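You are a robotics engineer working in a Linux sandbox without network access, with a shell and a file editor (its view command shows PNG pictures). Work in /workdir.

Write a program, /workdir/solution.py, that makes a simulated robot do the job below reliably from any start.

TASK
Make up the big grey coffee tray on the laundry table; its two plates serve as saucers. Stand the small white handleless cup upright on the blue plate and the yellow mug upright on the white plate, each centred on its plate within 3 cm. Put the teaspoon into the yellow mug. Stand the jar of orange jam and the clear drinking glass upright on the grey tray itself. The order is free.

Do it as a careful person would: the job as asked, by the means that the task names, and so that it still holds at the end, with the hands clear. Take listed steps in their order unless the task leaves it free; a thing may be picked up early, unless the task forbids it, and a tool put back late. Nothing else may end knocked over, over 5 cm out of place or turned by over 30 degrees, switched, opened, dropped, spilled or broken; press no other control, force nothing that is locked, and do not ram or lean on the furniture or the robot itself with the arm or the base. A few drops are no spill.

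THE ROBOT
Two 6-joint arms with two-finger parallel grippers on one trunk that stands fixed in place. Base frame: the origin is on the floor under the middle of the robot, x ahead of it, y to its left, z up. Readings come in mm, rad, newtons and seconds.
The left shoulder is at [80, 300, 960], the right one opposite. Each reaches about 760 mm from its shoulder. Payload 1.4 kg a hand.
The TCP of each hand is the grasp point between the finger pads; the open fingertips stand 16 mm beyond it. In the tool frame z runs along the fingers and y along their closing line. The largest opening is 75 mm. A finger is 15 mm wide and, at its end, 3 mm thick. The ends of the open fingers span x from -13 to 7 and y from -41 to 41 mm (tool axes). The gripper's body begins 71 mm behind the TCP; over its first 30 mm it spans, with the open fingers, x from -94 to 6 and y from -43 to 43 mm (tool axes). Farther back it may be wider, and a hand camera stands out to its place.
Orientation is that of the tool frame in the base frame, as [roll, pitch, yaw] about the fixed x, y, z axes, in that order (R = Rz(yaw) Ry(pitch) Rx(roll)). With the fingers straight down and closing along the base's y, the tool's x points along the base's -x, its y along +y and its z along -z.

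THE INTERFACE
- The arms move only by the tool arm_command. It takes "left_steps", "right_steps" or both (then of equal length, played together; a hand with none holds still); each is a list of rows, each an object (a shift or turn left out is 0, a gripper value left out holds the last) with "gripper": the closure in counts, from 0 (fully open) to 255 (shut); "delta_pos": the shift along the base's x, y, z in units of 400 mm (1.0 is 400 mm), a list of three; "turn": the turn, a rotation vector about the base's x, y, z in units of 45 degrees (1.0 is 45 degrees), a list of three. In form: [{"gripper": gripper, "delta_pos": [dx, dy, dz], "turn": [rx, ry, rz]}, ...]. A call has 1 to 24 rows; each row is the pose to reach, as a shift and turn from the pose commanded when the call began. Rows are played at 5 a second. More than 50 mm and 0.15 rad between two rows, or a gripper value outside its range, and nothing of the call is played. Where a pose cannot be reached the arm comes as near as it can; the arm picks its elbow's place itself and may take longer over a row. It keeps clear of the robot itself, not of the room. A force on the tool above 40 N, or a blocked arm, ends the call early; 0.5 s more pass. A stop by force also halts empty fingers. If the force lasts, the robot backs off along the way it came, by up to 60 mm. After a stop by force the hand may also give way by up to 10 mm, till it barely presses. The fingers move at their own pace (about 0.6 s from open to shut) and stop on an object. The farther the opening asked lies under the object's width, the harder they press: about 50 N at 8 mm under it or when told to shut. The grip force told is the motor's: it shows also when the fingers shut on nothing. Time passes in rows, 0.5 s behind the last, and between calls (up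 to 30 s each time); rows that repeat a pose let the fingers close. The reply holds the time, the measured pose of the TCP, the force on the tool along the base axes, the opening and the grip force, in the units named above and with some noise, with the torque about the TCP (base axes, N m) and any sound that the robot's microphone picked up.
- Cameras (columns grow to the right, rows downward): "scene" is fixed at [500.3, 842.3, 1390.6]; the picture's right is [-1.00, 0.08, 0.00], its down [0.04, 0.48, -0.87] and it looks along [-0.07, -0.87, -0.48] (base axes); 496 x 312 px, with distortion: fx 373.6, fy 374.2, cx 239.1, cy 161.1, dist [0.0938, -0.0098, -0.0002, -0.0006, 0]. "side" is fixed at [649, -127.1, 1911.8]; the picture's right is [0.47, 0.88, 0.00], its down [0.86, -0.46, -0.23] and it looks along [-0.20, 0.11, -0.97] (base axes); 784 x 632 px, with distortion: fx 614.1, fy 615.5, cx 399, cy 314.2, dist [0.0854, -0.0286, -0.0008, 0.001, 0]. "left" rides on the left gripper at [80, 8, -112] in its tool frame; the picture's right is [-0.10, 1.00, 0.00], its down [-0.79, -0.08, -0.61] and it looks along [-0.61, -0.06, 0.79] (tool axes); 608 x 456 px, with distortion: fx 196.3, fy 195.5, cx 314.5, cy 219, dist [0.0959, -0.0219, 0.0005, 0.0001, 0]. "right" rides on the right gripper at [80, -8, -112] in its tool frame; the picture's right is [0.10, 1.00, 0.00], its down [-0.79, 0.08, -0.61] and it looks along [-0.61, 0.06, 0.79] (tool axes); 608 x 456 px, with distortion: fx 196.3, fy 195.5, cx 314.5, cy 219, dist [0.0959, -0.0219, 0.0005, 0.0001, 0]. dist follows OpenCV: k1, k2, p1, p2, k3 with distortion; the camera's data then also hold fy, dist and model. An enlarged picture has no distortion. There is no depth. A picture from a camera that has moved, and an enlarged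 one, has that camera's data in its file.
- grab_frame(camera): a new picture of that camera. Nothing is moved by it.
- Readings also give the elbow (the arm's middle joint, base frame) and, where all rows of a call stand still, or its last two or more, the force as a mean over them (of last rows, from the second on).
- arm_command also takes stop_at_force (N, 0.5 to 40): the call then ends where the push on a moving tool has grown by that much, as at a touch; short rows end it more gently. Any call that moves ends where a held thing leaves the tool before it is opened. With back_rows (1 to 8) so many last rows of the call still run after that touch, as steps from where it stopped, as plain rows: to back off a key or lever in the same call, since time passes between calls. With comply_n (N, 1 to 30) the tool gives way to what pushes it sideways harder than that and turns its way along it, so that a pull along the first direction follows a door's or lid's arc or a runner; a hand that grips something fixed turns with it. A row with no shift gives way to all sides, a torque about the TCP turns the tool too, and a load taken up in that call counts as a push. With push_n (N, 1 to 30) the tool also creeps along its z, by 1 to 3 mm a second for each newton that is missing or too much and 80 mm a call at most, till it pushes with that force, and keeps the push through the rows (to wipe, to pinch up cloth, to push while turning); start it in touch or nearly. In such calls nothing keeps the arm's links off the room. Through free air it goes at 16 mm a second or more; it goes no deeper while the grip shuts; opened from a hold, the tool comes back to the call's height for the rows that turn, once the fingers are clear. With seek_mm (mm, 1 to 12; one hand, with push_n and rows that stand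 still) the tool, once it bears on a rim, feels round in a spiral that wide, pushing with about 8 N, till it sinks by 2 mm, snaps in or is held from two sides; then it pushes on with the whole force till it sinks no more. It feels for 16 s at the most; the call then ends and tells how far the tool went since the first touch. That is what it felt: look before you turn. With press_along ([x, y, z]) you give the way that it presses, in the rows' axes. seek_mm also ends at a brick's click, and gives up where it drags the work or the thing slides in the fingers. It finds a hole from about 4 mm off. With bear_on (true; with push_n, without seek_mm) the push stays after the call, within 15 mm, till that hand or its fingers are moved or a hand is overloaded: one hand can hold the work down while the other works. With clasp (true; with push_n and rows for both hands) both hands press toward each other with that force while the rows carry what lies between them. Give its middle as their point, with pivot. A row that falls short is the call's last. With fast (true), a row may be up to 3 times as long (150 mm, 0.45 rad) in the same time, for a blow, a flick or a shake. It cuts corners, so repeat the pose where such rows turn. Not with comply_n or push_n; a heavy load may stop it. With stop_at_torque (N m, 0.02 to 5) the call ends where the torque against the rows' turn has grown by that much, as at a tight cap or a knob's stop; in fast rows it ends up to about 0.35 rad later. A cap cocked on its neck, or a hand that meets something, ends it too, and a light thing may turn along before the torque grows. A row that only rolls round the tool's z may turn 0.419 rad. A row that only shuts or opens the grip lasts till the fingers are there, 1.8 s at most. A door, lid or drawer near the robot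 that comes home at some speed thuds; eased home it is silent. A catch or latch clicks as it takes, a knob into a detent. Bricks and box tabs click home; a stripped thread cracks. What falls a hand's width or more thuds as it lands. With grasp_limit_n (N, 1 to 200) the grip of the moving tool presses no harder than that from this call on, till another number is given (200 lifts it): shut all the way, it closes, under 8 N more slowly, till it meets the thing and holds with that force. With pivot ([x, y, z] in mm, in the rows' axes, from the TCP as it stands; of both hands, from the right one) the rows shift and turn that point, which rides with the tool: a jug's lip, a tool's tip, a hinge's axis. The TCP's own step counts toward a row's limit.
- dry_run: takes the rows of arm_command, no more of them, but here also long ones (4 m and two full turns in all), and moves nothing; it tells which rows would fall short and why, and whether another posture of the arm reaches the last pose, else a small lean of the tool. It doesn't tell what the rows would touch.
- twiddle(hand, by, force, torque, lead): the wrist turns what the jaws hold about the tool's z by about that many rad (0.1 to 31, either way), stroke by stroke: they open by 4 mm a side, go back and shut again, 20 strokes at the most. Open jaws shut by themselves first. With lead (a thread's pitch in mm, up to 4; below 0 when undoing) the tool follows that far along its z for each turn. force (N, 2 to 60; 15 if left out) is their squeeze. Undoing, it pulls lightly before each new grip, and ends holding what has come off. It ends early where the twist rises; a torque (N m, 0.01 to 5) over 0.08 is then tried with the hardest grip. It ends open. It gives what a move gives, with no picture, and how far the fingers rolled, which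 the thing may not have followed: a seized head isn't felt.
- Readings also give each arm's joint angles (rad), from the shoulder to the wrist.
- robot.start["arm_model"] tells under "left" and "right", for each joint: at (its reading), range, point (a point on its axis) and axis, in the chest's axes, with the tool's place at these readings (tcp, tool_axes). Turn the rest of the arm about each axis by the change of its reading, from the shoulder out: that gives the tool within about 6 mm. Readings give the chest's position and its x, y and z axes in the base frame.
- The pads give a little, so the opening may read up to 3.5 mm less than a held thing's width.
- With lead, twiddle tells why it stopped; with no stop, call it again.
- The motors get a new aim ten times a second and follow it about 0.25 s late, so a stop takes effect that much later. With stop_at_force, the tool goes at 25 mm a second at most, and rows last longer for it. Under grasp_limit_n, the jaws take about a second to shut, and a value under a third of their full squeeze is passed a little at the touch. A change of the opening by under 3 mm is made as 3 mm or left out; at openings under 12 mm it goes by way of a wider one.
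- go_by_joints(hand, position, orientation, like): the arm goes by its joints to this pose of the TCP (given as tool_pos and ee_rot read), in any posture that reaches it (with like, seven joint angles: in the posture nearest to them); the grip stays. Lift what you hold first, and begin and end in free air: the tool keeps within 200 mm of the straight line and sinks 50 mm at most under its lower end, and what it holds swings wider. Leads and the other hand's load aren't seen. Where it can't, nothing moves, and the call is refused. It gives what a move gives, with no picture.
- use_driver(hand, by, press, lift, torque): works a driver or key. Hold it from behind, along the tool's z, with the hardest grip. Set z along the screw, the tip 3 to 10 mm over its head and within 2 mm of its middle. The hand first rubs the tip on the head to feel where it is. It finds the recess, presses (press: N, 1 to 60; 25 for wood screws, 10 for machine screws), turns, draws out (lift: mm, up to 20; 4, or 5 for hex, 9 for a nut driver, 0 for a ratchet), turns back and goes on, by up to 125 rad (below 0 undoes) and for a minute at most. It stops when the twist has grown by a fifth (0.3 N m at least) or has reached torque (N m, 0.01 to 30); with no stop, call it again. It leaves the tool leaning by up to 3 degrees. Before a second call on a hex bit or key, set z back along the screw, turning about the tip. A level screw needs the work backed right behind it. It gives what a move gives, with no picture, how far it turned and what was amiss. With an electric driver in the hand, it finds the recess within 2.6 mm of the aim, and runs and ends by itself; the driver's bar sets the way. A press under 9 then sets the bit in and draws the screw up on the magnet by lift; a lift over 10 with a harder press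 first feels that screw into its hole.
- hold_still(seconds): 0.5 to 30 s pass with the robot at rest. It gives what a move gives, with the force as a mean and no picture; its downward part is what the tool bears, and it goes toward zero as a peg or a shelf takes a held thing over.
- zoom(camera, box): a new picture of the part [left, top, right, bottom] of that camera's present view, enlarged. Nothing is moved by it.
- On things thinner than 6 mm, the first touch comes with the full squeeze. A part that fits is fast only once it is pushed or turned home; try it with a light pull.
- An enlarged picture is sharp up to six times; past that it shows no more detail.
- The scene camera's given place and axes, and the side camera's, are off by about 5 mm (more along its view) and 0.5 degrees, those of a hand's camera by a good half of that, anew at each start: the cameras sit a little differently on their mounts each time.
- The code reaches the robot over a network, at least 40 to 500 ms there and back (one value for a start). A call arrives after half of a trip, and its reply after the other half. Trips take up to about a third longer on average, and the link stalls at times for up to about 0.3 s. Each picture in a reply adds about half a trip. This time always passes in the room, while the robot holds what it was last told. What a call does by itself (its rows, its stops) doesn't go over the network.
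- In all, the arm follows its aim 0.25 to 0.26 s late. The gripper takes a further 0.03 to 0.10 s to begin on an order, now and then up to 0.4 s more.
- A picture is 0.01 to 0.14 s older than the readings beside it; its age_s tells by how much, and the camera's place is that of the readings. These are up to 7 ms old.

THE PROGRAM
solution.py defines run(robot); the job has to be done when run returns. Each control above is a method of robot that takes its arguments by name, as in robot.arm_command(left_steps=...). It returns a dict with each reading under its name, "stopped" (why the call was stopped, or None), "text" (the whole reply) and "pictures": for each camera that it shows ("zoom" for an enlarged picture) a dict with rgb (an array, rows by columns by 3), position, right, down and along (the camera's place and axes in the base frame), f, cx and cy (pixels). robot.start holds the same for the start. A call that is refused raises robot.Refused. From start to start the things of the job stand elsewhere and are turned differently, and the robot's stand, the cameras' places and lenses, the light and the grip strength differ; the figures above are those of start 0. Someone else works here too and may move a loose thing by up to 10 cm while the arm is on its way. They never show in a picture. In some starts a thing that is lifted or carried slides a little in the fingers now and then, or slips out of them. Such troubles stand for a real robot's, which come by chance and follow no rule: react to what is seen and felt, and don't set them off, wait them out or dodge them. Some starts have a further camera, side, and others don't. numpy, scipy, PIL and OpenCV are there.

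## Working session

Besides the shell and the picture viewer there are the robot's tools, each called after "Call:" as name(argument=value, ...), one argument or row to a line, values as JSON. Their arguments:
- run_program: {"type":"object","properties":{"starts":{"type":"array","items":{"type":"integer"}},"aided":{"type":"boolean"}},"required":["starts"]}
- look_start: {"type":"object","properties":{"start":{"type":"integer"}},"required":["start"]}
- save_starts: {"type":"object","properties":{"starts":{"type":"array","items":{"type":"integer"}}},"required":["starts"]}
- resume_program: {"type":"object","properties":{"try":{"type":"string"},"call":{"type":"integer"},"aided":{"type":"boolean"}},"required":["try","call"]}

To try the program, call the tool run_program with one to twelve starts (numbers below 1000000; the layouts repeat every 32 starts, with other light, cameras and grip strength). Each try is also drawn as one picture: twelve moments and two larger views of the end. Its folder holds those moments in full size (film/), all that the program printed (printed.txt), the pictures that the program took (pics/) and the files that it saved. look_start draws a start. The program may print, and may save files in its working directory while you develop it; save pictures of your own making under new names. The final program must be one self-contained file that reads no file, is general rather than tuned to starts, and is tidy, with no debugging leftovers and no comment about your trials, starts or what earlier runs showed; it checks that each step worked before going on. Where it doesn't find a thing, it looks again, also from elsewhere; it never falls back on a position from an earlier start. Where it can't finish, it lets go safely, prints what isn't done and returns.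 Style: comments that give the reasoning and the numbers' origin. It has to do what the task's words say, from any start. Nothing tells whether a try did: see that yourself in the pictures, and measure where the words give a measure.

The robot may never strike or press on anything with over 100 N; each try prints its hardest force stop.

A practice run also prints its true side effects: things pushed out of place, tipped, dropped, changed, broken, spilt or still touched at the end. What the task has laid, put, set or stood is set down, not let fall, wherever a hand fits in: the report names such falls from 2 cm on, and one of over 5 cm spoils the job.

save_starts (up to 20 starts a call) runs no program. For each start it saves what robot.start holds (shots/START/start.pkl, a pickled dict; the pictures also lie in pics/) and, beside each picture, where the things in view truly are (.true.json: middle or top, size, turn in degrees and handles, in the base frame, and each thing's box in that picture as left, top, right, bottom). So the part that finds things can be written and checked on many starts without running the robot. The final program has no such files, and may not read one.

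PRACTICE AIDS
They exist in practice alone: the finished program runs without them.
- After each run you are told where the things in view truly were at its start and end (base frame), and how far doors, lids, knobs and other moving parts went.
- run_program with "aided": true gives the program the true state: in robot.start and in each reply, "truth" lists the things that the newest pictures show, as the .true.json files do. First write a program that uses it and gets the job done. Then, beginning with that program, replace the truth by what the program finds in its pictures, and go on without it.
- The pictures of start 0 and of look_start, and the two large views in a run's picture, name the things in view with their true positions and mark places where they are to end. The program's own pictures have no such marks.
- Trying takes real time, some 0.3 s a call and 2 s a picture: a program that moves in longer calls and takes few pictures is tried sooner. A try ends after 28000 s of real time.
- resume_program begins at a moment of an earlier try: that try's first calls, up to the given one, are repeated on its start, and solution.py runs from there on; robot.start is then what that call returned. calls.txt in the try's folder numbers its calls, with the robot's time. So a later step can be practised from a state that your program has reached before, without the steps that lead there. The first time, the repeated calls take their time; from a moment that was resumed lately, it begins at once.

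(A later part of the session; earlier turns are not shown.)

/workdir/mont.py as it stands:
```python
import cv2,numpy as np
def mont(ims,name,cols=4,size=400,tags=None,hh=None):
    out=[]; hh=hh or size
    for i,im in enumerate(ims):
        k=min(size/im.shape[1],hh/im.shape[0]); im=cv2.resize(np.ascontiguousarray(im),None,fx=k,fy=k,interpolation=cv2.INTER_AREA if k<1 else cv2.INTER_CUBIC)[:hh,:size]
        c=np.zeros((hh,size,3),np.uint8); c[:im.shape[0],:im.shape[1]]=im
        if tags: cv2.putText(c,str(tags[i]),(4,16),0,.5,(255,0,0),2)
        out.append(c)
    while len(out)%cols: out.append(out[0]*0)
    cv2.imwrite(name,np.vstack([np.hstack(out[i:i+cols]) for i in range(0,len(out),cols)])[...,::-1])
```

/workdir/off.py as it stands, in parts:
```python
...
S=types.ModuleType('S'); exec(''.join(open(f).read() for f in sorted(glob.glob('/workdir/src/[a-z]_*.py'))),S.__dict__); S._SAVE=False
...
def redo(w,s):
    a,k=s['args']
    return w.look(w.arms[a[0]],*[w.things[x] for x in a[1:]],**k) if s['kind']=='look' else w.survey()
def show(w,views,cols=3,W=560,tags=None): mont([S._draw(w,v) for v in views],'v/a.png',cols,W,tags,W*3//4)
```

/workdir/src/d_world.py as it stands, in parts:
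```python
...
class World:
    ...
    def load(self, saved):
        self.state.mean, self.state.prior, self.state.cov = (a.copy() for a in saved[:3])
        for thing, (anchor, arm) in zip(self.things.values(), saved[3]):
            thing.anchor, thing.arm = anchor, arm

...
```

```bash
cd /workdir && cat src/d_world.py
```

```text
SEARCH_STEP = 9.0
LANDMARKS = 'blue plate', 'white plate', 'tray'
SLIDE = spread(4, 5)     # how much a held thing may move in the fingers between two looks


def TRACE(*args, **more):
    pass


def area(centre, half_x, half_y):
    """A grid of places on a surface."""
    return vectors(*grid(*(np.arange(-half, half + 1, SEARCH_STEP) for half in (half_x, half_y)))) + centre[:2]


def within_reach():
    """All places on the table that a hand can get to."""
    places = area(np.array([520, 0]), 260, 860)
    return places[np.min([norm(places - arm_root(side)[:2], axis=1) for side in (1, -1)], 0) < 720]


def spoon_in_mug(mug, toward, lean, roll, tip_offset):
    """Poses of the spoon with its tip on the mug's bottom and its handle leaning toward a heading."""
    return (shift(*mug.place()) @ spin(Z, toward) @ shift(tip_offset, 0, MUG_BOTTOM) @ spin(Y, np.pi / 2 + lean)
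            @ spin(X, roll) @ shift(*-Spoon.SPINE[-1]))


class World:
    """Where the things are, kept up to date from the pictures."""
    SEEN = 0.6           # share of a thing's usual evidence from which it counts as seen
    ALIGNED = 0.33       # plates and tray give about 0.5 where the camera is right, under 0.3 where it is not
    WIDE_FIT = (14, 11, 8, 6, 4, 3, 2, 1.5, 1, 1)

    def __init__(self, robot):
        self.robot, self.state = robot, Filter()
        self.arms = {name: Arm(robot, name, self.state) for name in ('right', 'left')}
        self.things = {name: Thing(self.state, name, shape) for name, shape in SHAPES.items()}
        self.cameras = {name: arm.camera for name, arm in self.arms.items()}
        for name, picture in robot.start['pictures'].items():
            if name not in self.cameras:
                self.cameras[name] = Piece(self.state)
                self.cameras[name].put(camera_pose(picture), spread((5, 5, 10), 0.5))   # as the task states
        self.aligned = []

    def known(self):
        return [thing for thing in self.things.values() if thing.anchor is not None]

    def save(self):
        state = self.state
        return (state.mean.copy(), state.prior.copy(), state.cov.copy(),
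                [(thing.anchor, thing.arm) for thing in self.things.values()])

    def load(self, saved):
        self.state.mean, self.state.prior, self.state.cov = (a.copy() for a in saved[:3])
        for thing, (anchor, arm) in zip(self.things.values(), saved[3]):
            thing.anchor, thing.arm = anchor, arm

    def best_of(self, attempt, options, needed):
        """Runs attempt from the present estimate for each option and keeps the best outcome, if good enough."""
        before, outcomes = self.save(), []
        for option in options:
            outcomes.append((attempt(option) or 0.0, self.save()))
            self.load(before)
        score, saved = max(outcomes, key=lambda outcome: outcome[0])
        TRACE('best_of', ['%.2f' % o[0] for o in outcomes])
        if score >= needed:
            self.load(saved)
        return score >= needed

    def take(self, name, around=None):
        """A picture from that camera, or its enlargement around some points; a list, empty if out of sight."""
        camera = self.cameras[name]
        if around is None:
            return [View(self.robot.grab_frame(camera=name)['pictures'][name], camera)]
        whole = View(self.robot.start['pictures'][name], camera)
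        polygon = whole.silhouette(around)
        if polygon is None:
            return []
        low, high = (np.clip(corner[0], 0, whole.size - 1) for corner in (polygon.min(0), polygon.max(0)))
        if (high - low).min() < 16:
            return []
        return [View(self.robot.zoom(camera=name, box=[int(v) for v in (*low, *high)])['pictures']['zoom'], camera)]

    def refresh(self, views):
        """Brings the views' poses, and what covers what in them, up to the present estimate."""
        for view in views:
            view.eye = view.camera.pose()
            parts = {thing: [thing.hull()] for thing in self.known() if thing.shape.tall}
            parts[None] = [part for arm in self.arms.values() for part in arm.parts(view.camera is arm.camera)]
            view.covers = {owner: [polygon for polygon in map(view.silhouette, hulls) if polygon is not None]
                           for owner, hulls in parts.items()}

    def fit(self, views, things, reaches=(5, 4, 3, 2, 1.5, 1, 1), final=False):
        """Moves things, cameras and arm errors until the outlines lie on the pictures' edges (Gauss-Newton).

        Only the final fit on a set of pictures enters the filter, so that no picture counts twice.
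        """
        state, prior_weight = self.state, inv(self.state.cov)
        self.refresh(views)
        free = {(view, thing): view.free(thing) for view in views for thing in things}
        twists = {piece: state.twists(piece) for piece in {*things, *(view.camera for view in views)}}
        for reach in reaches:
            weight, pull = prior_weight.copy(), prior_weight @ (state.prior - state.mean)
            for view in views:
                view.eye = view.camera.pose()
            for (view, thing), pixels in free.items():
                found = view.offsets(thing, reach, pixels)
                if found:
                    points, gain, offset, trust = found
                    rows = np.c_[gain, np.cross(points, gain)] @ (twists[thing] - twists[view.camera])
                    weight += rows.T @ (rows * trust[:, None])
                    pull += rows.T @ (trust * offset)
            state.mean += np.linalg.solve(weight, pull)
        if final:
            state.prior, state.cov = state.mean.copy(), inv(weight)
        self.refresh(views)

    def match(self, views, thing, least_shown=0.4):
        """The mean evidence for the thing where it is believed, or None if too little of it is in sight."""
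        score, shown = np.array([view.evidence(thing, thing.pose()[None], 1.0, view.free(thing))
                                 for view in views])[..., 0].T
        return score.sum() / shown.sum() if shown.max() > least_shown else None

    def turn_camera(self, view, turn, against=None):
        """Makes the likeliest change of the unknowns that turns a camera so (against a thing, if given)."""
        state = self.state
        rows = state.twists(view.camera) - (state.twists(against) if against else 0)
        gain = state.cov @ rows.T @ inv(rows @ state.cov @ rows.T)
        state.mean += gain @ np.r_[place_of(turn), turn_between(np.eye(4), turn)]

    def aim(self, view, things, span):
        """Turns a camera's estimate by up to span, so that most of the things' outline falls on edges."""
        self.refresh([view])
        steps = np.linspace(-span, span, 19)
        a, b, c = grid(steps, steps, steps[::3])
        turns = view.eye @ spin(X, a) @ spin(Y, b) @ spin(Z, c) @ inv(view.eye)
        score = sum(view.evidence(thing, inv(turns) @ thing.pose(), 40 * span, view.free(thing), 2)[0]
                    * thing.shape.radius for thing in things)
        self.turn_camera(view, turns[score.argmax()])

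    def resting(self, thing, places):
        """Those of the places where the thing can rest level, each with the height of the surface there."""
        if thing.name in LANDMARKS:
            return vectors(*places.T, TABLE if thing.name == 'tray' else TRAY_FLOOR)
        foot = thing.shape.foot - SEARCH_STEP / 2
        on_tray = np.abs(transform(inv(self.things['tray'].pose()), vectors(*places.T, 0))[:, :2])
        to_plate = np.min([norm(places - self.things[name].place()[:2], axis=1) for name in LANDMARKS[:2]], 0)
        height = np.select([to_plate < Plate.WELL_RADIUS - min(foot, 20),
                            (on_tray < Tray.FLAT - foot).all(1) & (to_plate > Plate.radius + foot),
                            (on_tray > Tray.HALF + foot).any(1)], [PLATE_WELL, TRAY_FLOOR, TABLE], np.nan)
        return vectors(*places.T, height)[~np.isnan(height)]

    def search(self, views, thing, pose_of, tries, steps, anywhere=False):
        """The likeliest poses of a thing, well apart, from a grid of tries that is refined round its best points.

        pose_of makes poses from the columns of tries; a step in any column moves the outline by about SEARCH_STEP.
        """
        self.refresh(views)
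        free = [view.free(thing, anywhere) for view in views]
        moves = vectors(*grid(*(np.array([-1, 0, 1]) * step / 3 if step else [0] for step in steps)))
        for slack, thin in ((SEARCH_STEP / 2, 3), (SEARCH_STEP / 6, 1)):
            poses = pose_of(*tries.T)
            score = sum(view.evidence(thing, poses, slack, pixels, thin)[0] for view, pixels in zip(views, free))
            order = np.argsort(-score)
            tries = (tries[order[:80], None] + moves).reshape(-1, len(steps))
        best, ends = [], box((-thing.shape.radius, thing.shape.radius), [0], [0])
        for pose in poses[order[:400]]:
            if len(best) < 3 and all(np.abs(transform(pose - other, ends)).max() > 12 for other in best):
                best.append(pose)
        return best

    def search_at_rest(self, views, thing, places):
        turn = SEARCH_STEP / thing.shape.radius * bool(thing.shape.turns)
        places = self.resting(thing, places)
        index, heading = grid(np.arange(len(places)), np.arange(0, thing.shape.turns, 1.5 * turn) if turn else [0])
        return self.search(views, thing, lambda x, y, z, heading: shift(x, y, z) @ spin(Z, heading),
                           np.c_[places[index], heading], (SEARCH_STEP, SEARCH_STEP, 0, turn), anywhere=True)

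    def settle(self, views, thing, put, poses, least_shown=0.4):
        """Fits a thing from each of the poses and keeps the best; if none is good enough, it is marked as lost."""
        others = [other for other in self.present() if other is not thing and self.seen(views, other)]

        def attempt(pose):
            put(pose)
            self.fit(views, others + [thing], (4, 3, 2, 1.5, 1))
            return self.match(views, thing, least_shown)

        thing.lost = not self.best_of(attempt, poses, self.SEEN * thing.shape.usual)

    def find(self, views, thing, places):
        """Seeks a thing at rest where it was and on these places."""
        poses = [] if thing.missing() or thing.leans() else [thing.pose()]
        poses += [pose @ rest for pose in self.search_at_rest(views, thing, places) for rest in thing.shape.rests]
        self.settle(views, thing, lambda pose: thing.stand(pose, 15), poses)
        if thing.name == 'mug' and not thing.lost:
            self.find_handle(views)

    def find_tray(self, view):
        """Finds plates and tray with a camera whose pitch is still doubtful; their sizes settle that pitch."""
        blue, white, tray = (self.things[name] for name in LANDMARKS)

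        def add(thing, places, others):
            thing.stand(self.search_at_rest([view], thing, places)[0], 100)
            self.fit([view], others + [thing], self.WIDE_FIT)
            return self.match([view], thing)

        def attempt(pitch):
            eye = view.camera.pose()
            self.turn_camera(view, eye @ spin(X, pitch) @ inv(eye))
            add(blue, within_reach(), [])
            add(white, area(blue.place(), 300, 300), [blue])
            between = (blue.place() + white.place()) / 2
            add(tray, area(between, 110, 60), [blue, white])
            return self.landmark_match(view)

        return self.best_of(attempt, np.array([0, -4, 4, -8, 8]) * DEG, self.ALIGNED)

    def landmark_match(self, view):
        matches = [self.match([view], self.things[name]) for name in LANDMARKS]
        return np.mean([match for match in matches if match is not None] or 0)

    def align(self, view):
        """Ties a camera to the plates and the tray, finding these first if need be."""
        landmarks = [self.things[name] for name in LANDMARKS]

        def attempt(span):
            self.aim(view, landmarks, span)
            self.fit([view], landmarks, self.WIDE_FIT)
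            return self.landmark_match(view)

        if landmarks[0].anchor is None:
            aligned = self.find_tray(view)
        else:
            aligned = self.best_of(attempt, np.array([3, 6, 12]) * DEG, self.ALIGNED)
        if aligned:
            self.fit([view], landmarks, (2, 1.5, 1), final=True)
        return aligned

    def find_handle(self, views):
        """The heading of the mug's handle: the one that puts most of its loop on yellow beside the mug."""
        mug, headings = self.things['mug'], np.arange(0, 360, 5) * DEG
        score = np.zeros(len(headings))
        for view in views:
            pixels = view.project(transform(inv(view.eye) @ mug.pose() @ spin(Z, headings), MUG_HANDLE))
            beside = view.free(self.things['tray'])[view.lookup(pixels)]
            score += ((view.likeness(pixels, mug.shape.colour) - 0.5) * beside).sum(1)
        score = sum(np.roll(score, k) for k in (-1, 0, 1))
        mug.stand(mug.pose() @ spin(Z, headings[score.argmax()]))

    def find_in_mug(self, views):
        """Seeks the spoon leaning in the mug, to any side and rolled any way."""
        spoon, mug = self.things['spoon'], self.things['mug']

        def pose_of(toward, lean, roll):
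            # At rest the handle lies on the rim, so the lean tells where the tip stands.
            return spoon_in_mug(mug, toward, lean, roll, 29 - (mug.shape.height - MUG_BOTTOM) * np.tan(lean))

        steps = np.array([9, 6, 45]) * DEG
        tries = vectors(*grid(np.arange(0, 2 * np.pi, steps[0]), np.arange(20, 40, 6) * DEG, np.arange(0, 2 * np.pi, steps[2])))
        self.settle(views, spoon, lambda pose: spoon.put(pose, spread(3, 4)), self.search(views, spoon, pose_of, tries, steps), 0.25)

    def find_in_hand(self, views, thing):
        """Seeks a held thing that may have slid or swung between the pads."""
        arm, tool = thing.arm, thing.arm.pose()
        holds = thing.shape.holds(thing.local(), arm.opening)

        def pose_of(index, swing, twist, ahead, out):
            return (tool @ shift(ahead, 0, PADS + out) @ spin(Y, swing) @ spin(Z, twist) @ shift(z=-PADS)
                    @ holds[index.astype(int)])

        tries = vectors(*grid(range(len(holds)), np.arange(-35, 36, 5) * DEG, [0], (-7, 0, 7), (-6, 0, 6)))
        poses = self.search(views, thing, pose_of, tries, (0, 5 * DEG, 6 * DEG, 7, 6))
        self.settle(views, thing, lambda pose: thing.put(inv(tool) @ pose, SLIDE, arm), [thing.pose()] + poses, 0.25)

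    def present(self):
        return [thing for thing in self.things.values() if not thing.missing()]

    def seen(self, views, thing, share=SEEN):
        """Whether the thing shows where it is believed; None if it is out of sight."""
        match = self.match(views, thing)
        return None if match is None else bool(match > share * thing.shape.usual)

    def update(self, views):
        """Enters into the filter what these views show where it is believed."""
        self.fit(views, [thing for thing in self.present() if self.seen(views, thing)], (2, 1.5, 1, 1), final=True)
        for thing in self.known():
            self.state.cov[thing.slot[:2], thing.slot[:2]] += 0.5**2     # keeps the filter open to corrections

    def take_all(self, around):
        return [view for name in self.aligned for view in self.take(name, around)]

    def glance(self, arm, wanted):
        """The pictures that it takes to check these things from this hand."""
        views = self.take(arm.name)
        for thing in wanted:
            if thing.name == 'spoon' and (thing.arm or thing.leans()):     # one camera tells its swing poorly
                views += self.take_all(thing.place() + box(*[(-85, 85)] * 3))
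            elif thing.shape.faint:
                views += self.take(arm.name, thing.hull())
        return views

    def look(self, arm, *wanted):
        """Updates all that this hand's camera sees.

        What does not show where it was is sought round about, with the other cameras' help.
        """
        views = self.glance(arm, wanted)
        self.fit(views, self.present())
        doubtful = [thing for thing in self.present() if not (thing.arm or thing.leans()) and (
            not self.seen(views, thing, 0.75) if thing in wanted else self.seen(views, thing, 0.5) is False)]
        if doubtful:
            # Things may be moved by 10 cm, and may still have been on their way: all pictures are taken anew.
            views = self.take_all(np.vstack([thing.place() + box((-130, 130), (-130, 130), (0, 100)) for thing in doubtful]))
            views += self.glance(arm, wanted)
            self.fit(views, self.present())
            for thing in doubtful:
                if not self.seen(views, thing, 0.8):
                    self.find(views, thing, area(thing.place(), 126, 126))
                    self.fit(views, self.present(), self.WIDE_FIT)
        for thing in wanted:
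            if thing.leans():
                self.find_in_mug(views)
            elif thing.arm:
                thing.lost = False
                if thing.name == 'spoon' or not self.seen(views, thing, 0.75):
                    self.find_in_hand(views, thing)
        self.update(views)
        TRACE('look', self, views, arm)

    def survey(self):
        """With all cameras, from where the hands are now: checks every thing and seeks those that are missing."""
        whole = {name: self.take(name)[0] for name in self.cameras}
        for name in 2 * list(whole):      # a camera that misses the tray at first may find it by another's hint
            if name not in self.aligned and self.align(whole[name]):
                self.aligned.append(name)
        if not self.aligned:
            return
        views, tray = [whole[name] for name in self.aligned], self.things['tray'].place()
        for name in self.aligned:
            for side in (1, 0, -1):       # the table left of the tray, the tray, and the table right of it
                if not (side and name in self.arms and self.arms[name].side != side):
                    views += self.take(name, tray + box((-170, 110), np.array([-180, 180]) + 400 * side, (0, 100)))
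        self.fit(views, self.present(), self.WIDE_FIT[2:])
        for thing in self.things.values():
            if thing.arm is None and (thing.missing() or not self.seen(views, thing, 0.75)):
                searches = [lambda: self.find(views, thing, area(tray, 126, 126) if thing.name == 'tray' else within_reach())]
                if thing.name == 'spoon' and not self.things['mug'].missing():
                    searches.insert(not thing.leans(), lambda: self.find_in_mug(views))
                for search in searches:
                    search()
                    if not thing.lost:
                        break
        self.update(views)
        TRACE('look', self, views, None)
```

```bash
cd /workdir && cat src/e_arm.py src/f_plan.py src/z_dev.py build.py
```

```text
# ------------------------------------------------------------------------------------------------- moving

class Arm:
    """One arm: its readings, the estimate of their errors, and moves given as true poses."""
    # Errors that explain the hand cameras' true poses to about 1 mm: a zero for each joint, and a shift and
    # a lean of the arm's root. The means are the arm's sag. What is left over changes from place to place.
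    ERROR_MEAN = np.array([0, 1.2, 0, 0, 0, 0, 0, 0, 0, 0, -0.85, 0]) * DEG
    ERROR_SPREAD = np.r_[np.array([1.2, 1.5, 1.2, 3, 3, 3]) * DEG, spread(12, (1, 1, 0.1))]
    LEFT_OVER = spread(1.5, 0.3)

    def __init__(self, robot, name, state):
        self.robot, self.name, self.state = robot, name, state
        self.side = 1 if name == 'left' else -1
        self.errors = state.add(self.ERROR_SPREAD, self.ERROR_MEAN)
        self.left_over = state.add(self.LEFT_OVER)
        self.joints = None
        self.note(robot.start)
        self.camera = Piece(state)
        self.camera.put(inv(self.read) @ camera_pose(robot.start['pictures'][name]), spread(3, 0.3), self)
        self.fingers = Thing(state, 'fingers', Fingers())
        self.fingers.put(np.eye(4), spread(0.3, 0.1), self)

    def note(self, reply):
        """Takes over the readings of a reply."""
        joints = np.delete(reply[self.name + '_joint angles'], 2)
        if self.joints is not None:
            self.state.forget(self.left_over, self.LEFT_OVER, np.exp(-norm(joints - self.joints) / 0.5))
        self.joints, self.opening = joints, reply[self.name + '_grip_width']
        self.read = frame(reply[self.name + '_tool_pos'],
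                          Rotation.from_euler('xyz', reply[self.name + '_ee_rot']).as_rotvec())

    def slots(self):
        return np.r_[self.errors, self.left_over]

    def corrections(self):
        errors, root = self.state.mean[self.errors], shift(*arm_root(self.side))
        return (errors[:6], root @ frame(errors[6:9], errors[9:]) @ inv(root),
                frame(*self.state.mean[self.left_over].reshape(2, 3)))

    def pose(self, joints=None):
        """The tool's true pose, at present or at other joint readings."""
        zeros, root, left_over = self.corrections()
        return root @ forward((self.joints if joints is None else joints) + zeros, self.side)[-1] @ left_over

    def joints_for(self, poses):
        """The joint readings at which the tool truly has these poses."""
        zeros, root, left_over = self.corrections()
        return inverse(inv(root) @ poses @ inv(left_over), self.side) - zeros

    def parts(self, from_own_camera):
        """Convex parts of the arm, as points, that may hide something from a camera."""
        hand = fingers(self.opening) + PALM + ([] if from_own_camera else CAMERA_BRACKET)
        pose = self.pose()
        parts = [transform(pose, part) for part in hand]
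        if not from_own_camera:
            knots, girth = [place_of(f) for f in forward(self.joints, self.side)[:4]], box(*[(-45, 45)] * 3)
            parts += [np.vstack([p + girth for p in np.linspace(a, b, 5)]) for a, b in zip(knots, knots[1:])]
        return parts

    def command(self, rows, **options):
        reply = self.robot.arm_command(**{self.name + '_steps': rows}, **options)
        self.note(reply)
        if reply['stopped']:
            raise Trouble('the %s arm stopped: %s' % (self.name, reply['stopped']))

    def play(self, poses, **options):
        """Plays poses, given as they would read, as rows.

        Rows count from the pose last commanded. Reckoning them from the pose last read instead carries the
        joints' sag along, so the readings end near the poses asked for.
        """
        origin = self.read
        for first in range(0, len(poses), 24):
            batch = poses[first:first + 24]
            self.command([{'delta_pos': ((place_of(pose) - place_of(origin)) / 400).tolist(),
                           'turn': (turn_between(origin, pose) / (45 * DEG)).tolist()} for pose in batch], **options)
            origin = batch[-1]

    def follow(self, joint_path, step, **options):
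        """Passes through these joint readings with rows of at most step mm, easing in and out."""
        knots = np.concatenate([[self.read], forward(np.array(joint_path), self.side)[-1]])
        rows_needed = np.maximum(norm(np.diff(place_of(knots), axis=0), axis=1),
                                 300 * norm(turn_between(knots[:-1], knots[1:]), axis=1)) / step
        marks = np.r_[0, np.cumsum(rows_needed + 1e-6)]
        count = int(marks[-1] + 2.6)
        pace = np.minimum(1, np.minimum(np.arange(count), np.arange(count)[::-1]) * 0.5 + 0.35)
        along = np.interp(np.cumsum(pace) / pace.sum() * marks[-1], marks, np.arange(len(knots)))
        index = np.minimum(along.astype(int), len(knots) - 2)
        self.play([blend(knots[i], knots[i + 1], at - i) for i, at in zip(index, along)], **options)

    def straight(self, goal, step=12, **options):
        """Moves the tool on a straight line to a true pose."""
        start = self.pose()
        self.follow(self.joints_for(np.array([blend(start, goal, s) for s in (0.25, 0.5, 0.75, 1)])), step, **options)

    def height_over(self, goal):
        return self.pose()[Z, 3] - goal[Z, 3]

    def descend(self, goal, within=2.0):
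        """Comes down to a true pose in shrinking moves, and tells whether it got there.

        The joints' friction puts the tool some 10 mm off whenever it turns back, but hardly while it goes on.
        """
        for _ in range(7):
            left = self.height_over(goal)
            if left < within:
                break
            self.straight(raised(goal, 0 if left < 9 else 4 if left < 22 else 14), 10)
        return self.height_over(goal) < within + 2

    def rise(self, height):
        """Goes straight up; a new load first sags the soft joints by up to 25 mm, which is made up for."""
        goal = raised(self.pose(), height)
        for _ in range(3):
            if self.height_over(goal) < -8:
                self.straight(goal, 10)

    def touch_down(self, goal):
        """Comes down to where a surface is expected, and on until the tool sinks no more.

        The joints are too soft for a touch to show in the force. While still high, a standstill may be
        mere friction, so it counts only after the command has gone well on.
        """
        self.descend(raised(goal, 4))
        for push in range(6):
            before = self.height_over(goal)
            self.straight(raised(goal, before - 6), 4)
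            if before - self.height_over(goal) < 1.5 and (self.height_over(goal) < 4 or push > 3):
                break
        TRACE('touch', self.height_over(goal))

    def grip(self, opening, **options):
        self.command([{'gripper': int(round(255 * (1 - opening / FULL_OPENING)))}], **options)

    def hand(self, opening=None):
        """Points all over the hand, in the tool's frame."""
        return np.vstack(fingers(self.opening if opening is None else opening) + PALM + CAMERA_BRACKET)

    def lookout(self, heading, reach, height, tilt):
        """A pose high over the table's edge from which the camera overlooks the table; heading is inward."""
        turn = -self.side * heading * DEG
        return shift(*arm_root(self.side)[:2], height) @ spin(Z, turn) @ shift(reach) @ pointing(0, tilt * DEG)


# ----------------------------------------------------------------------------------------------- planning

SHOULDER_UP = np.array([0, -1, 0, 0, 0, 0])
# A wall gets 20 mm of play on either side and the handle 12 mm; the jar's lid leaves 8 mm.
OPENING = {'mug': 44.0, 'cup': 44.0, 'glass': 44.0, 'spoon': 32.0, 'jar': FULL_OPENING}
# Heights over a pose from which it is approached: the fingers clear a rim by 20 mm, a load clears
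# a plate's rim by as much, and the spoon's tip the mug's.
HOVER, PUT_HOVER, DIP_HOVER = 45.0, 35.0, 95.0


def obstacles(world, ignore):
    """The things at rest as upright cylinders: middle, radius and top."""
    for thing in world.known():
        if thing.arm is None and thing.name == 'mug':
            yield from ((point, 8, point[Z] + 6) for point in transform(thing.pose(), MUG_HANDLE[:4]))
        if thing.arm is None and thing.name == 'spoon' and thing not in ignore:
            spine = transform(thing.pose(), Spoon.SPINE[::3])
            yield from ((point, 10, point[Z]) for point in spine)
        elif thing.arm is None and thing.name != 'tray' and thing not in ignore:
            yield thing.place(), thing.shape.radius, thing.place()[Z] + thing.shape.height


def gap_to(out, up):
    """Distance to a solid from how far out of its side and over its top a point is; negative inside."""
    return np.where((out > 0) & (up > 0), np.hypot(out, up), np.maximum(out, up))


def clearance(world, poses, points, ignore=()):
    """For each tool pose: the least distance of these tool points from the table and what is on it."""
    points = transform(poses, points)
    x, y, z = np.moveaxis(points.astype(np.float32), -1, 0)
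    gaps = z - TABLE
    for middle, radius, top in obstacles(world, ignore):
        gaps = np.minimum(gaps, gap_to(np.hypot(x - float(middle[X]), y - float(middle[Y])) - radius, z - float(top)))
    tray = world.things['tray']
    if tray.anchor is not None:
        beyond = (np.abs(transform(inv(tray.pose()), points)[..., :2]) - Tray.FLAT).max(-1)
        gaps = np.minimum(gaps, gap_to(np.abs(beyond - 10) - 10, z - TABLE - Tray.height))     # a rim 20 mm wide
        # Beside the back of the tray lie odds and ends, up to a rolled pair of socks high.
        gaps = np.minimum(gaps, gap_to(np.maximum(tray.place()[X] + 110 - x, 35 - beyond), z - TABLE - 50))
    return gaps.min(-1)


def route(world, arm, goal, margin):
    """Joint readings from here to the goal's, with the shoulder raised as far as hand and load need to pass.

    Blending the joints keeps within their ranges, and raising the shoulder is always within reach.
    """
    points = np.vstack([arm.hand()] + [transform(thing.local(), thing.shape.surface())
                                       for thing in world.known() if thing.arm is arm])
    path = np.linspace(arm.joints, goal, int(norm(goal - arm.joints) / 0.05) + 2)
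    raise_by, tight = np.zeros(len(path)), np.arange(len(path))
    while len(tight) and raise_by.max() < 0.8:
        tight = tight[clearance(world, arm.pose(path[tight] + raise_by[tight, None] * SHOULDER_UP), points) < margin]
        raise_by[tight] += 0.01
    # Rise early and sink late, since the arm cuts corners.
    steps = np.abs(np.arange(len(path)) - np.arange(len(path))[:, None])
    raise_by = np.maximum(raise_by - 0.04 * np.maximum(steps - 1, 0), 0).max(1)
    return np.vstack([path + raise_by[:, None] * SHOULDER_UP, goal])


def merit(world, arm, poses, hover, points, ignore=()):
    """How well the arm can come down to each pose from hover mm above: 1 with room to spare, under 0 not at all."""
    room = np.minimum(joint_room(arm.joints_for(poses)), joint_room(arm.joints_for(raised(poses, hover))))
    result = np.minimum(room / 0.2, 1)
    able = np.flatnonzero(result > 0)
    for chunk in np.array_split(able, len(able) // 200 + 1):
        result[chunk] = np.minimum(result[chunk], clearance(world, poses[chunk], points, ignore) / 22)
    return result


def wrist_strain(arm, poses):
    """How far the wrist is swung and rolled from its middle."""
    return norm(arm.joints_for(poses)[..., 4:] - (np.pi / 2, 0), axis=-1)


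def vessel_grips(shape, side, tilt, heading):
    """Tool poses in a vessel's frame. The vessels are wider than the hand opens, so it pinches their wall
    from above, with the vessel to one side of it; the jar it takes across the lid."""
    finger = transform(pointing(0, tilt), FINGER)
    lowest = finger[..., Z].min(-1)
    if isinstance(shape, Jar):
        bite, radius, lean = 19, 0, 0          # down to the neck under the lid
    else:
        # A flat finger lies in the round wall as a chord, which grows too long when it is deep and tilted.
        bite = np.interp(tilt, np.array([35, 60]) * DEG, (25, 17))
        radius, lean = shape.radius - shape.wall / 2, shape.flare
    along = np.where(finger[..., Z] < (lowest + bite)[..., None], finger[..., X], np.nan)
    middle = 0.5 * (np.nanmean(along, -1) + 0.5 * (np.nanmin(along, -1) + np.nanmax(along, -1)))
    return (spin(Z, heading) @ shift(0, -side * radius, shape.height) @ spin(X, side * lean)
            @ shift(-middle, 0, -lowest - bite) @ pointing(0, tilt))


def plan_vessel(world, arm, thing, spot):
    """The best tool pose in which to take a vessel that is to stand on the spot, and its merit."""
    headings = np.arange(-100, 101, 8) * DEG
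    side, tilt, heading = grid((1, -1), np.arange(15, 61, 5) * DEG, headings)
    grips, hand = vessel_grips(thing.shape, side, tilt, heading), arm.hand(OPENING[thing.name])[::2]
    takes = shift(*thing.place()) @ grips
    take = merit(world, arm, takes, HOVER, hand, [thing])
    put = merit(world, arm, shift(*spot) @ grips, PUT_HOVER, hand, [thing])
    both = np.minimum(take, np.repeat(put.reshape(-1, len(headings)).max(1), len(headings)))   # any heading will do
    score = both * (1 - 0.15 * wrist_strain(arm, takes) - 0.6 * np.abs(tilt - 25 * DEG))
    best = np.argmax(np.where(both > 0, score, both))
    TRACE('plan', arm.name, thing.name, side[best], round(tilt[best] / DEG), round(heading[best] / DEG), take[best], both[best])
    return takes[best], min(score[best], both[best])


def plan_put(world, arm, thing, spot):
    """The best tool pose that stands the held vessel upright on the spot, and its merit."""
    poses = shift(*spot) @ spin(Z, np.arange(0, 360, 4) * DEG) @ inv(thing.local())
    put = merit(world, arm, poses, PUT_HOVER, arm.hand(OPENING[thing.name])[::2])
    best = np.argmax(np.where(put > 0, put * (1 - 0.15 * wrist_strain(arm, poses)), put))
    return poses[best], put[best]


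def plan_dip(world, arm, spoon_in_hand, coarse=1):
    """The best tool pose that stands a spoon, held so, bowl down in the mug, and its merit."""
    mug = world.things['mug']
    toward, roll, lean = grid(np.arange(0, 360, 10 * coarse) * DEG, np.arange(0, 360, 10 * coarse) * DEG,
                              np.arange(4, 29, 4 * coarse) * DEG)
    # The part inside the mug is centred in its mouth, a little to the bowl's favour as that is wider.
    poses = spoon_in_mug(mug, toward, lean, roll, -28 * np.tan(lean)) @ inv(spoon_in_hand)
    hand = arm.hand(20)
    dip = merit(world, arm, poses, DIP_HOVER, hand[norm(hand, axis=1) > 40][::3], [world.things['spoon']])
    score = np.where(dip > 0, dip * (1 - 1.5 * lean**2), dip)
    best = score.argmax()
    return poses[best], score[best]


def plan_spoon(world, arm):
    """The best tool pose in which to take the spoon's handle by its edges, fingertips on the surface, and its merit."""
    spoon = world.things['spoon']
    askews = np.array([0, -8, 8, -16, 16]) * DEG       # the closing fingers turn the light spoon into line
    end_on, tilt, askew = grid((0, np.pi), np.arange(-50, 36, 8) * DEG, askews)
    lowest = transform(pointing(0, tilt), FINGER)[..., Z].min(-1)
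    grips = spin(Z, end_on) @ shift(0, 0, -lowest) @ pointing(0, tilt)
    tip_middle = transform(grips, np.array([[0, 0, FINGERTIP - 3]]))[:, 0]
    under_handle = levelled(spoon.pose() @ Spoon.GRIP, spoon.hull()[:, Z].min())
    takes = under_handle @ spin(Z, askew) @ shift(-tip_middle[:, X]) @ grips
    hand = arm.hand(OPENING['spoon'])
    take = merit(world, arm, takes, HOVER, hand[hand[:, Z] < -20][::2], [spoon]) - np.abs(askew)
    for first in range(0, len(take), len(askews)):
        group = slice(first, first + len(askews))
        if take[group].max() > 0:
            take[group] = np.minimum(take[group], plan_dip(world, arm, inv(takes[first]) @ spoon.pose(), 2)[1])
    best = np.argmax(np.where(take > 0, take * (1 - 0.3 * np.abs(askew) - 0.1 * np.abs(tilt)), take))
    TRACE('plan', arm.name, 'spoon', round(end_on[best] / DEG), round(tilt[best] / DEG), round(askew[best] / DEG), take[best])
    return takes[best], take[best]


# ======================= development only =======================
import pickle as _pk, traceback as _tb, time as _tm
_LOG, _TRUTH, _N, _SNAPS, _PICS, _C = [], {}, [0], [], [], [0]
_NAMES = {'small cup': 'cup', 'mug': 'mug', 'apricot jam jar': 'jar', 'drinking glass': 'glass', 'teaspoon': 'spoon'}
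_SAVE = True


def _draw(w, v):
    im = v.image.clip(0, 255).astype(np.uint8).copy()
    for t in w.known():
        P = t.shape.outline(place_of(inv(t.pose()) @ v.eye)[None])[0][0]
        Q = transform(inv(v.eye) @ t.pose(), P); u = v.project(Q)[Q[:, 2] > 30]; f = v.free(t)[v.lookup(u)]
        for a in u[f > 0]:
            cv2.circle(im, (int(a[0] * 16), int(a[1] * 16)), 20, (255, 0, 0) if t.lost else (0, 255, 0) if t.arm else (255, 0, 255), -1, cv2.LINE_AA, 4)
    return im


def _state_line(w, views, only=None):
    out = []
    for t in w.known():
        if only and t.name not in only: continue
        m = w.match(views, t, 0.25); s = '%s %s%s' % (t.name.split()[0], '-' if m is None else '%.2f' % (m / t.shape.usual), '!LOST' if t.lost else '')
        if t.name in _TRUTH and m is not None:
            c = transform(t.pose(), np.array([[0, 0, t.shape.height / 2]]))[0]
            if t.name == 'mug': c = c + 19.5 * t.pose()[:3, 0]
            s += str((c - _TRUTH[t.name]['centre']).round().astype(int).tolist()).replace(' ', '')
        if t.arm:
            L = t.local()
            s += ' HELD tilt %.1f(%s)' % (np.arccos(min(1, t.pose()[2, 2])) / DEG, _TRUTH.get(t.name, {}).get('tilt'))
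            s += ' x%s z%s' % (L[:3, 0].round(2).tolist(), L[:3, 2].round(2).tolist()) if t.name == 'spoon' else ''
            s += ' at %s' % L[:3, 3].round().tolist()
        if m is not None or t.lost: out.append(s)
    return '; '.join(out)


def TRACE(tag, *a):
    if tag == 'look':
        w, views, arm = a
        if _SAVE:
            for i, v in enumerate(views[:14 if arm is None else 6]):
                cv2.imwrite('ov%02d_%d.jpg' % (_N[0], i), _draw(w, v)[..., ::-1], [cv2.IMWRITE_JPEG_QUALITY, 80])
        _LOG.append('look#%d %s n=%d: %s' % (_N[0], arm and arm.name, len(views), _state_line(w, views))); _N[0] += 1
    else:
        _LOG.append(tag + ' ' + ' '.join(str(np.round(x, 2)) if isinstance(x, (float, np.floating, np.ndarray)) else str(x) for x in a))


def _snap(w, kind, args):
    st = w.state
    _SNAPS.append(dict(n=_N[0], kind=kind, args=args, pic=len(_PICS), state=(st.mean.copy(), st.prior.copy(), st.cov.astype(np.float64)),
                       things={n: (t.anchor, t.arm and t.arm.name, t.lost) for n, t in w.things.items()},
                       arms={n: (a.joints, a.opening, a.read) for n, a in w.arms.items()}, aligned=list(w.aligned), truth=dict(_TRUTH)))


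def _hook(name):
    old = getattr(World, name)

    def new(w, *a, **k):
        _snap(w, name, ([x.name for x in a], k))
        r = old(w, *a, **k)
        _SNAPS[-1]['truth'], _SNAPS[-1]['end'] = dict(_TRUTH), len(_PICS)
        return r
    setattr(World, name, new)


class _Rec:
    def __init__(s, r):
        s._r, s.start, s.Refused = r, r.start, r.Refused

    def __getattr__(s, n):
        def f(**k):
            r = getattr(s._r, n)(**k); _C[0] += 1
            for p in (r.get('pictures') or {}).values():
                _PICS.append((n, k, {a: b for a, b in p.items() if a != 'rgb'}))
            for t in r.get('truth') or []:
                if t['name'] in _NAMES and 'centre' in t: _TRUTH[_NAMES[t['name']]] = t
            if n == 'arm_command':
                h = 'left' if 'left_steps' in k else 'right'; st = k[h + '_steps']
                _LOG.append('  c%d t%.0f %s rows%d %s pos%s F%s w%.1f g%.0f %s %s' % (_C[0], r['clock'], h[0], len(st), 'G%d' % st[-1]['gripper'] if 'gripper' in st[-1] else np.round(np.array(st[-1]['delta_pos']) * 400, 1).tolist(), r[h + '_tool_pos'], r[h + '_contact_force'], r[h + '_grip_width'], r[h + '_grasp_force'], r['stopped'] or '', ' | '.join(l for l in r['text'].split('\n') if 'reach' in l or 'sound' in l or 'heard' in l)))
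            return r
        return f


_run = run


def run(robot):
    t0 = _tm.process_time()
    _hook('look'); _hook('survey')
    try:
        _run(_Rec(robot))
    except Exception:
        _LOG.append(_tb.format_exc()); print(_tb.format_exc()[-400:])
    _LOG.append('cpu %.0f s, calls %d' % (_tm.process_time() - t0, _C[0]))
    open('trace.txt', 'w').write('\n'.join(_LOG) + '\n')
    start = dict(robot.start); start['pictures'] = {n: {a: b for a, b in p.items() if a != 'rgb'} for n, p in start['pictures'].items()}
    _pk.dump((start, _SNAPS, _PICS), open('snaps.pkl', 'wb'))
import glob,sys
src=''.join(open(f).read() for f in sorted(glob.glob('/workdir/src/[a-y]_*.py')))
open('/workdir/core.py','w').write(src)
if 'dev' in sys.argv: open('/workdir/solution.py','w').write(src+open('/workdir/src/z_dev.py').read())
if 'final' in sys.argv: open('/workdir/solution.py','w').write(src)
```

```bash
cd /workdir && cat off.py t_sp.py sm.py tr.sh ov.py; ls; ls runs | tail -30
```

```text
"""offline: rebuild a World at a recorded look"""
import pickle,glob,cv2,numpy as np,types,sys,time
from mont import mont
S=types.ModuleType('S'); exec(''.join(open(f).read() for f in sorted(glob.glob('/workdir/src/[a-z]_*.py'))),S.__dict__); S._SAVE=False
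globals().update({k:v for k,v in S.__dict__.items() if not k.startswith('__')})
class Fake:
    def __init__(s,start,pics): s.start,s.pics,s.used=start,pics,set()
    def grab_frame(s,camera):
        c=[p for n,k,p in s.pics if n=='grab_frame' and k['camera']==camera]
        return {'pictures':{camera:c[0]}}
    def zoom(s,camera,box):
        c=[(np.abs(np.subtract(k['box'],box)).sum(),i) for i,(n,k,p) in enumerate(s.pics) if n=='zoom' and k['camera']==camera]
        if not c: raise KeyError(camera)
        return {'pictures':{'zoom':s.pics[min(c)[1]][2]}}
def snaps(d): return pickle.load(open(d+'/snaps.pkl','rb'))
def load(d,n):
    start,sn,pics=snaps(d); s=[x for x in sn if x['n']==n][0]
    fs=[f for f in sorted(glob.glob(d+'/pics/*.png')) if not f.split('/')[-1].startswith('000')]
    assert len(fs)==len(pics),(len(fs),len(pics))
    rd=lambda f:np.ascontiguousarray(cv2.imread(f)[...,::-1])
    for c,p in start['pictures'].items(): p['rgb']=rd(f'{d}/pics/000_{c}.png')
    mine=[(a,k,dict(p,rgb=rd(f))) for (a,k,p),f in list(zip(pics,fs))[s['pic']:s.get('end',len(pics))]]
    w=S.World(Fake(start,mine)); w.state.mean,w.state.prior,w.state.cov=[a.copy() for a in s['state']]
    for k,(a,arm,lost) in s['things'].items(): t=w.things[k]; t.anchor,t.arm,t.lost=a,arm and w.arms[arm],lost
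    for k,v in s['arms'].items(): w.arms[k].joints,w.arms[k].opening,w.arms[k].read=v
    w.aligned=list(s['aligned']); S._TRUTH.clear(); S._TRUTH.update(s['truth'])
    views=[S.View(p,w.cameras[k['camera']]) for a,k,p in mine]
    for v,(a,k,p) in zip(views,mine): v.name=k['camera']+('' if a=='grab_frame' else 'Z')
    w.refresh(views)
    return w,views,s
def redo(w,s):
    a,k=s['args']
    return w.look(w.arms[a[0]],*[w.things[x] for x in a[1:]],**k) if s['kind']=='look' else w.survey()
def show(w,views,cols=3,W=560,tags=None): mont([S._draw(w,v) for v in views],'v/a.png',cols,W,tags,W*3//4)
from off import *
import re
for pat in sys.argv[1:]:
  for d in sorted(glob.glob('runs/'+pat)):
    try: st,sn,_=snaps(d)
    except FileNotFoundError: continue
    out=[]
    for s in sn:
        if s['kind']=='look' and 'spoon' in s['args'][0] and (s['things']['spoon'][1] or s['things']['spoon'][0][2,0]<-.5):
            w,views,s=load(d,s['n']); S._LOG.clear(); 
            try: redo(w,s)
            except KeyError: out.append('nopic'); continue
            sp=w.things['spoon']; c=transform(sp.pose(),np.array([[0,0,7.]]))[0]-s['truth']['spoon']['centre']
            m=w.things['mug']; off=m.place()+19.5*m.pose()[:3,0]+(0,0,41)-s['truth']['mug']['centre']
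            bo=[l for l in S._LOG if l.startswith('best_of')][0]
            out.append('#%d%s %.2f%s%s'%(s['n'],'' if sp.arm else 'M',(w.match(views,sp,.25) or 0)/sp.shape.usual,'!' if sp.lost else '',str((c-off).round().astype(int).tolist()).replace(' ','')))
            wd=w.arms[s['args'][0][0]].opening if sp.arm else wd
    print(d[5:],'w%.1f'%wd,' '.join(out),flush=True)
import sys,re,glob
for pat in sys.argv[1:]:
  for d in sorted(glob.glob('runs/'+pat)):
    try: L=open(d+'/trace.txt').read().split('\n')
    except FileNotFoundError: print(d,'no trace'); continue
    out=[]; f=lambda s:'['+','.join('%.0f'%float(x) for x in s.strip('[] ').split())+']'
    for l in L:
        w=l.split()
        if not w: continue
        if w[0]=='miss': m=f(l[5:])
        elif w[0]=='width': out.append('\n  %s miss%s w%s'%(w[1],m,w[2]))
        elif w[0] in('stands','tip'): out.append(w[0]+f(l[len(w[0]):]))
        elif w[0]=='touch': out.append('t%.0f'%float(w[1]))
        elif w[0]=='put': out.append('q%s'%w[-1])
        elif w[0]=='dip': out.append('dip%s'%w[1])
        elif w[0]=='TROUBLE': out.append('\n  !!'+l[8:90])
        elif w[0].startswith('look'):
            for part in l.split(': ',1)[1].split('; '):
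                p=part.split()
                if 'HELD' in part or 'LOST' in part: out.append('#%s:%s%s'%(w[0][5:],'' if 'HELD' in part else p[0],p[1]))
        elif w[0]=='cpu' or 'Error' in l: out.append('\n  '+l)
    print(d[5:],' '.join(out))
#!/bin/bash
# compact trace: no small moves
grep -v "^best_of" $1/trace.txt | grep -v "^  c.* g[0-9]*  $" | cut -c1-${2:-260}
import sys,cv2,glob
from mont import mont
d=sys.argv[1]; fs=[]
for a in sys.argv[2:]: fs+=sorted(glob.glob(f'{d}/ov{a}.jpg'))
n=len(fs); cols=2 if n<=4 else 3 if n<=9 else 4; W={2:608,3:560,4:456}[cols]
mont([cv2.imread(f)[...,::-1] for f in fs],'v/a.png',cols,W,[f.split('/')[-1][2:-4] for f in fs],W*3//4)
ba.py
build.py
cal005.pkl
core.py
err.pkl
exp_base.py
kin.py
mont.py
o1.txt
off.py
ov.py
pics
runs
shots
sm.py
solution.py
src
start0
t1.py
t2.py
t3.py
t4.py
t5.py
t6.py
t7.py
t8.py
t9.py
t_mem.py
t_prof.py
t_rect.py
t_sp.py
tab.py
tab2.py
tr.sh
tv1.py
tv2.py
tv3.py
tv4.py
tv5.py
v
vis0.py
006_start44
006_start7
006_start9
007_start1
008_start1
009_start1
010_start1
011_start1
011_start2
012_start1
012_start2
012_start3
012_start4
013_start1
014_start2
014_start3
014_start4
014_start5
014_start6
014_start7
015_start10
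015_start11
015_start12
015_start13
015_start14
015_start15
015_start2
015_start7
015_start8
015_start9
```

```bash
cd /workdir && python3 - <<'E'
import pickle,glob
for f in sorted(glob.glob('shots/*/start.pkl'),key=lambda s:int(s.split('/')[1]))[:40]:
    s=pickle.load(open(f,'rb'))
    print(f.split('/')[1],s['left_tool_pos'],s['left_ee_rot'],s['right_tool_pos'],list(s['pictures']))
E
python3 t_sp.py '014_start6' '015_start7' '015_start2' '015_start9'
```

```text
0 [305.6, 301.5, 884.6] [-3.14, 0.0, -3.14] [308.8, -300.5, 885.1] ['scene', 'right', 'left', 'side']
1 [380.2, 408.8, 885.0] [3.136, 0.007, 3.131] [350.7, -509.2, 886.3] ['scene', 'right', 'left', 'side']
2 [306.5, 300.0, 884.7] [-3.133, 0.005, -3.142] [271.1, -461.3, 884.2] ['scene', 'right', 'left', 'side']
3 [293.2, 378.0, 884.5] [3.135, 0.005, 3.131] [286.0, -450.2, 886.4] ['scene', 'right', 'left', 'side']
4 [375.1, 407.8, 888.1] [3.138, -0.014, 3.133] [349.1, -510.7, 886.5] ['scene', 'right', 'left', 'side']
5 [306.3, 297.9, 885.3] [-3.135, 0.003, 3.131] [351.5, -507.4, 886.7] ['scene', 'right', 'left', 'side']
6 [375.6, 408.3, 889.7] [3.138, -0.01, 3.14] [276.4, -457.3, 887.0] ['scene', 'right', 'left', 'side']
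7 [380.6, 407.6, 886.0] [-3.139, 0.012, 3.129] [353.0, -503.5, 885.7] ['scene', 'right', 'left', 'side']
8 [377.7, 408.5, 885.7] [3.136, -0.002, 3.131] [355.0, -500.9, 887.3] ['scene', 'right', 'left', 'side']
9 [380.2, 407.1, 885.5] [-3.138, 0.011, 3.129] [335.9, -527.0, 885.7] ['scene', 'right', 'left', 'side']
10 [398.1, 302.8, 884.8] [3.135, 0.003, 3.142] [271.9, -461.1, 884.2] ['scene', 'right', 'left', 'side']
11 [305.4, 299.9, 885.7] [3.137, 0.0, 3.131] [381.1, -462.2, 887.5] ['scene', 'right', 'left', 'side']
12 [303.0, 300.2, 888.7] [-3.135, -0.011, -3.141] [356.6, -499.8, 886.0] ['scene', 'right', 'left', 'side']
13 [497.8, 297.0, 887.7] [-3.136, 0.009, 3.131] [273.3, -461.0, 886.0] ['scene', 'right', 'left', 'side']
14 [306.3, 300.1, 885.3] [-3.135, 0.004, 3.141] [355.8, -501.9, 886.5] ['scene', 'right', 'left', 'side']
15 [378.1, 408.8, 885.7] [3.135, -0.002, 3.133] [305.2, -300.7, 884.4] ['scene', 'right', 'left', 'side']
16 [308.2, 300.9, 885.6] [-3.14, 0.005, 3.138] [272.6, -461.5, 885.4] ['scene', 'right', 'left', 'side']
17 [306.3, 300.4, 884.9] [-3.137, 0.003, -3.14] [352.1, -506.4, 886.5] ['scene', 'right', 'left', 'side']
18 [498.0, 303.3, 886.1] [3.135, 0.005, 3.141] [345.7, -514.9, 887.2] ['scene', 'right', 'left', 'side']
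19 [306.4, 300.3, 885.0] [3.135, 0.005, 3.131] [355.4, -502.3, 886.0] ['scene', 'right', 'left', 'side']
20 [498.5, 302.5, 887.9] [3.138, 0.012, 3.141] [330.7, -532.2, 886.3] ['scene', 'right', 'left', 'side']
21 [305.5, 300.2, 885.2] [3.136, 0.0, 3.131] [362.0, -493.2, 886.5] ['scene', 'right', 'left', 'side']
22 [306.1, 298.0, 886.0] [-3.135, 0.003, 3.135] [397.7, -299.7, 885.2] ['scene', 'right', 'left', 'side']
23 [378.1, 409.9, 885.5] [3.133, 0.0, 3.134] [306.3, -302.7, 884.4] ['scene', 'right', 'left', 'side']
014_start6 w6.8 #18 0.89[-1,0,2] #19 0.72[-1,0,-2] #20 0.76[-1,0,-1] #21 0.78[0,0,-2] #22M 0.95[-1,-2,0]
015_start7 w1.8 #18 0.97[3,-3,2] #19 0.21![-5,4,6] #20 0.73[2,-3,0] #21 0.93[3,-4,0] #22 0.84[2,-4,0] #23M 0.65[5,-3,0]
015_start2 w7.2 #18 0.88[-3,2,1] #19 0.80[-2,3,0] #20 0.95[-1,2,0] #21 0.96[-2,2,-1] #22M 0.99[-2,1,-1]
015_start9 w7.1 #18 1.21[-1,1,1] #19 1.07[0,0,0] #20 1.07[0,-1,-1] #21 0.97[0,0,0] #22M 0.91[0,-1,-1]
```

```bash
cd /workdir && cat > t10.py <<'E'
from off import *
d,n=sys.argv[1],int(sys.argv[2])
w,views,s=load(d,n)
taken=[]
old=S.TRACE
def T(tag,*a):
    if tag=='look': taken.extend(a[1])
    old(tag,*a)
S.TRACE=T
redo(w,s); print('\n'.join(S._LOG))
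show(w,taken,2,700)
E
python3 t10.py runs/015_start7 19
```

```text
best_of ['0.10', '0.11', '0.15', '0.10']
look#0 right n=5: blue 0.99; white 0.83; mug 0.96[-3,1,0]; jar 1.12[-1,-2,2]; cup 0.92[-1,-2,0]; glass 0.82[-1,-1,0]; spoon 0.25!LOST[-8,5,6] HELD tilt 98.6(98) x[0.99, 0.16, 0.04] z[0.16, -0.99, 0.06] at [28.0, 10.0, 8.0]
```

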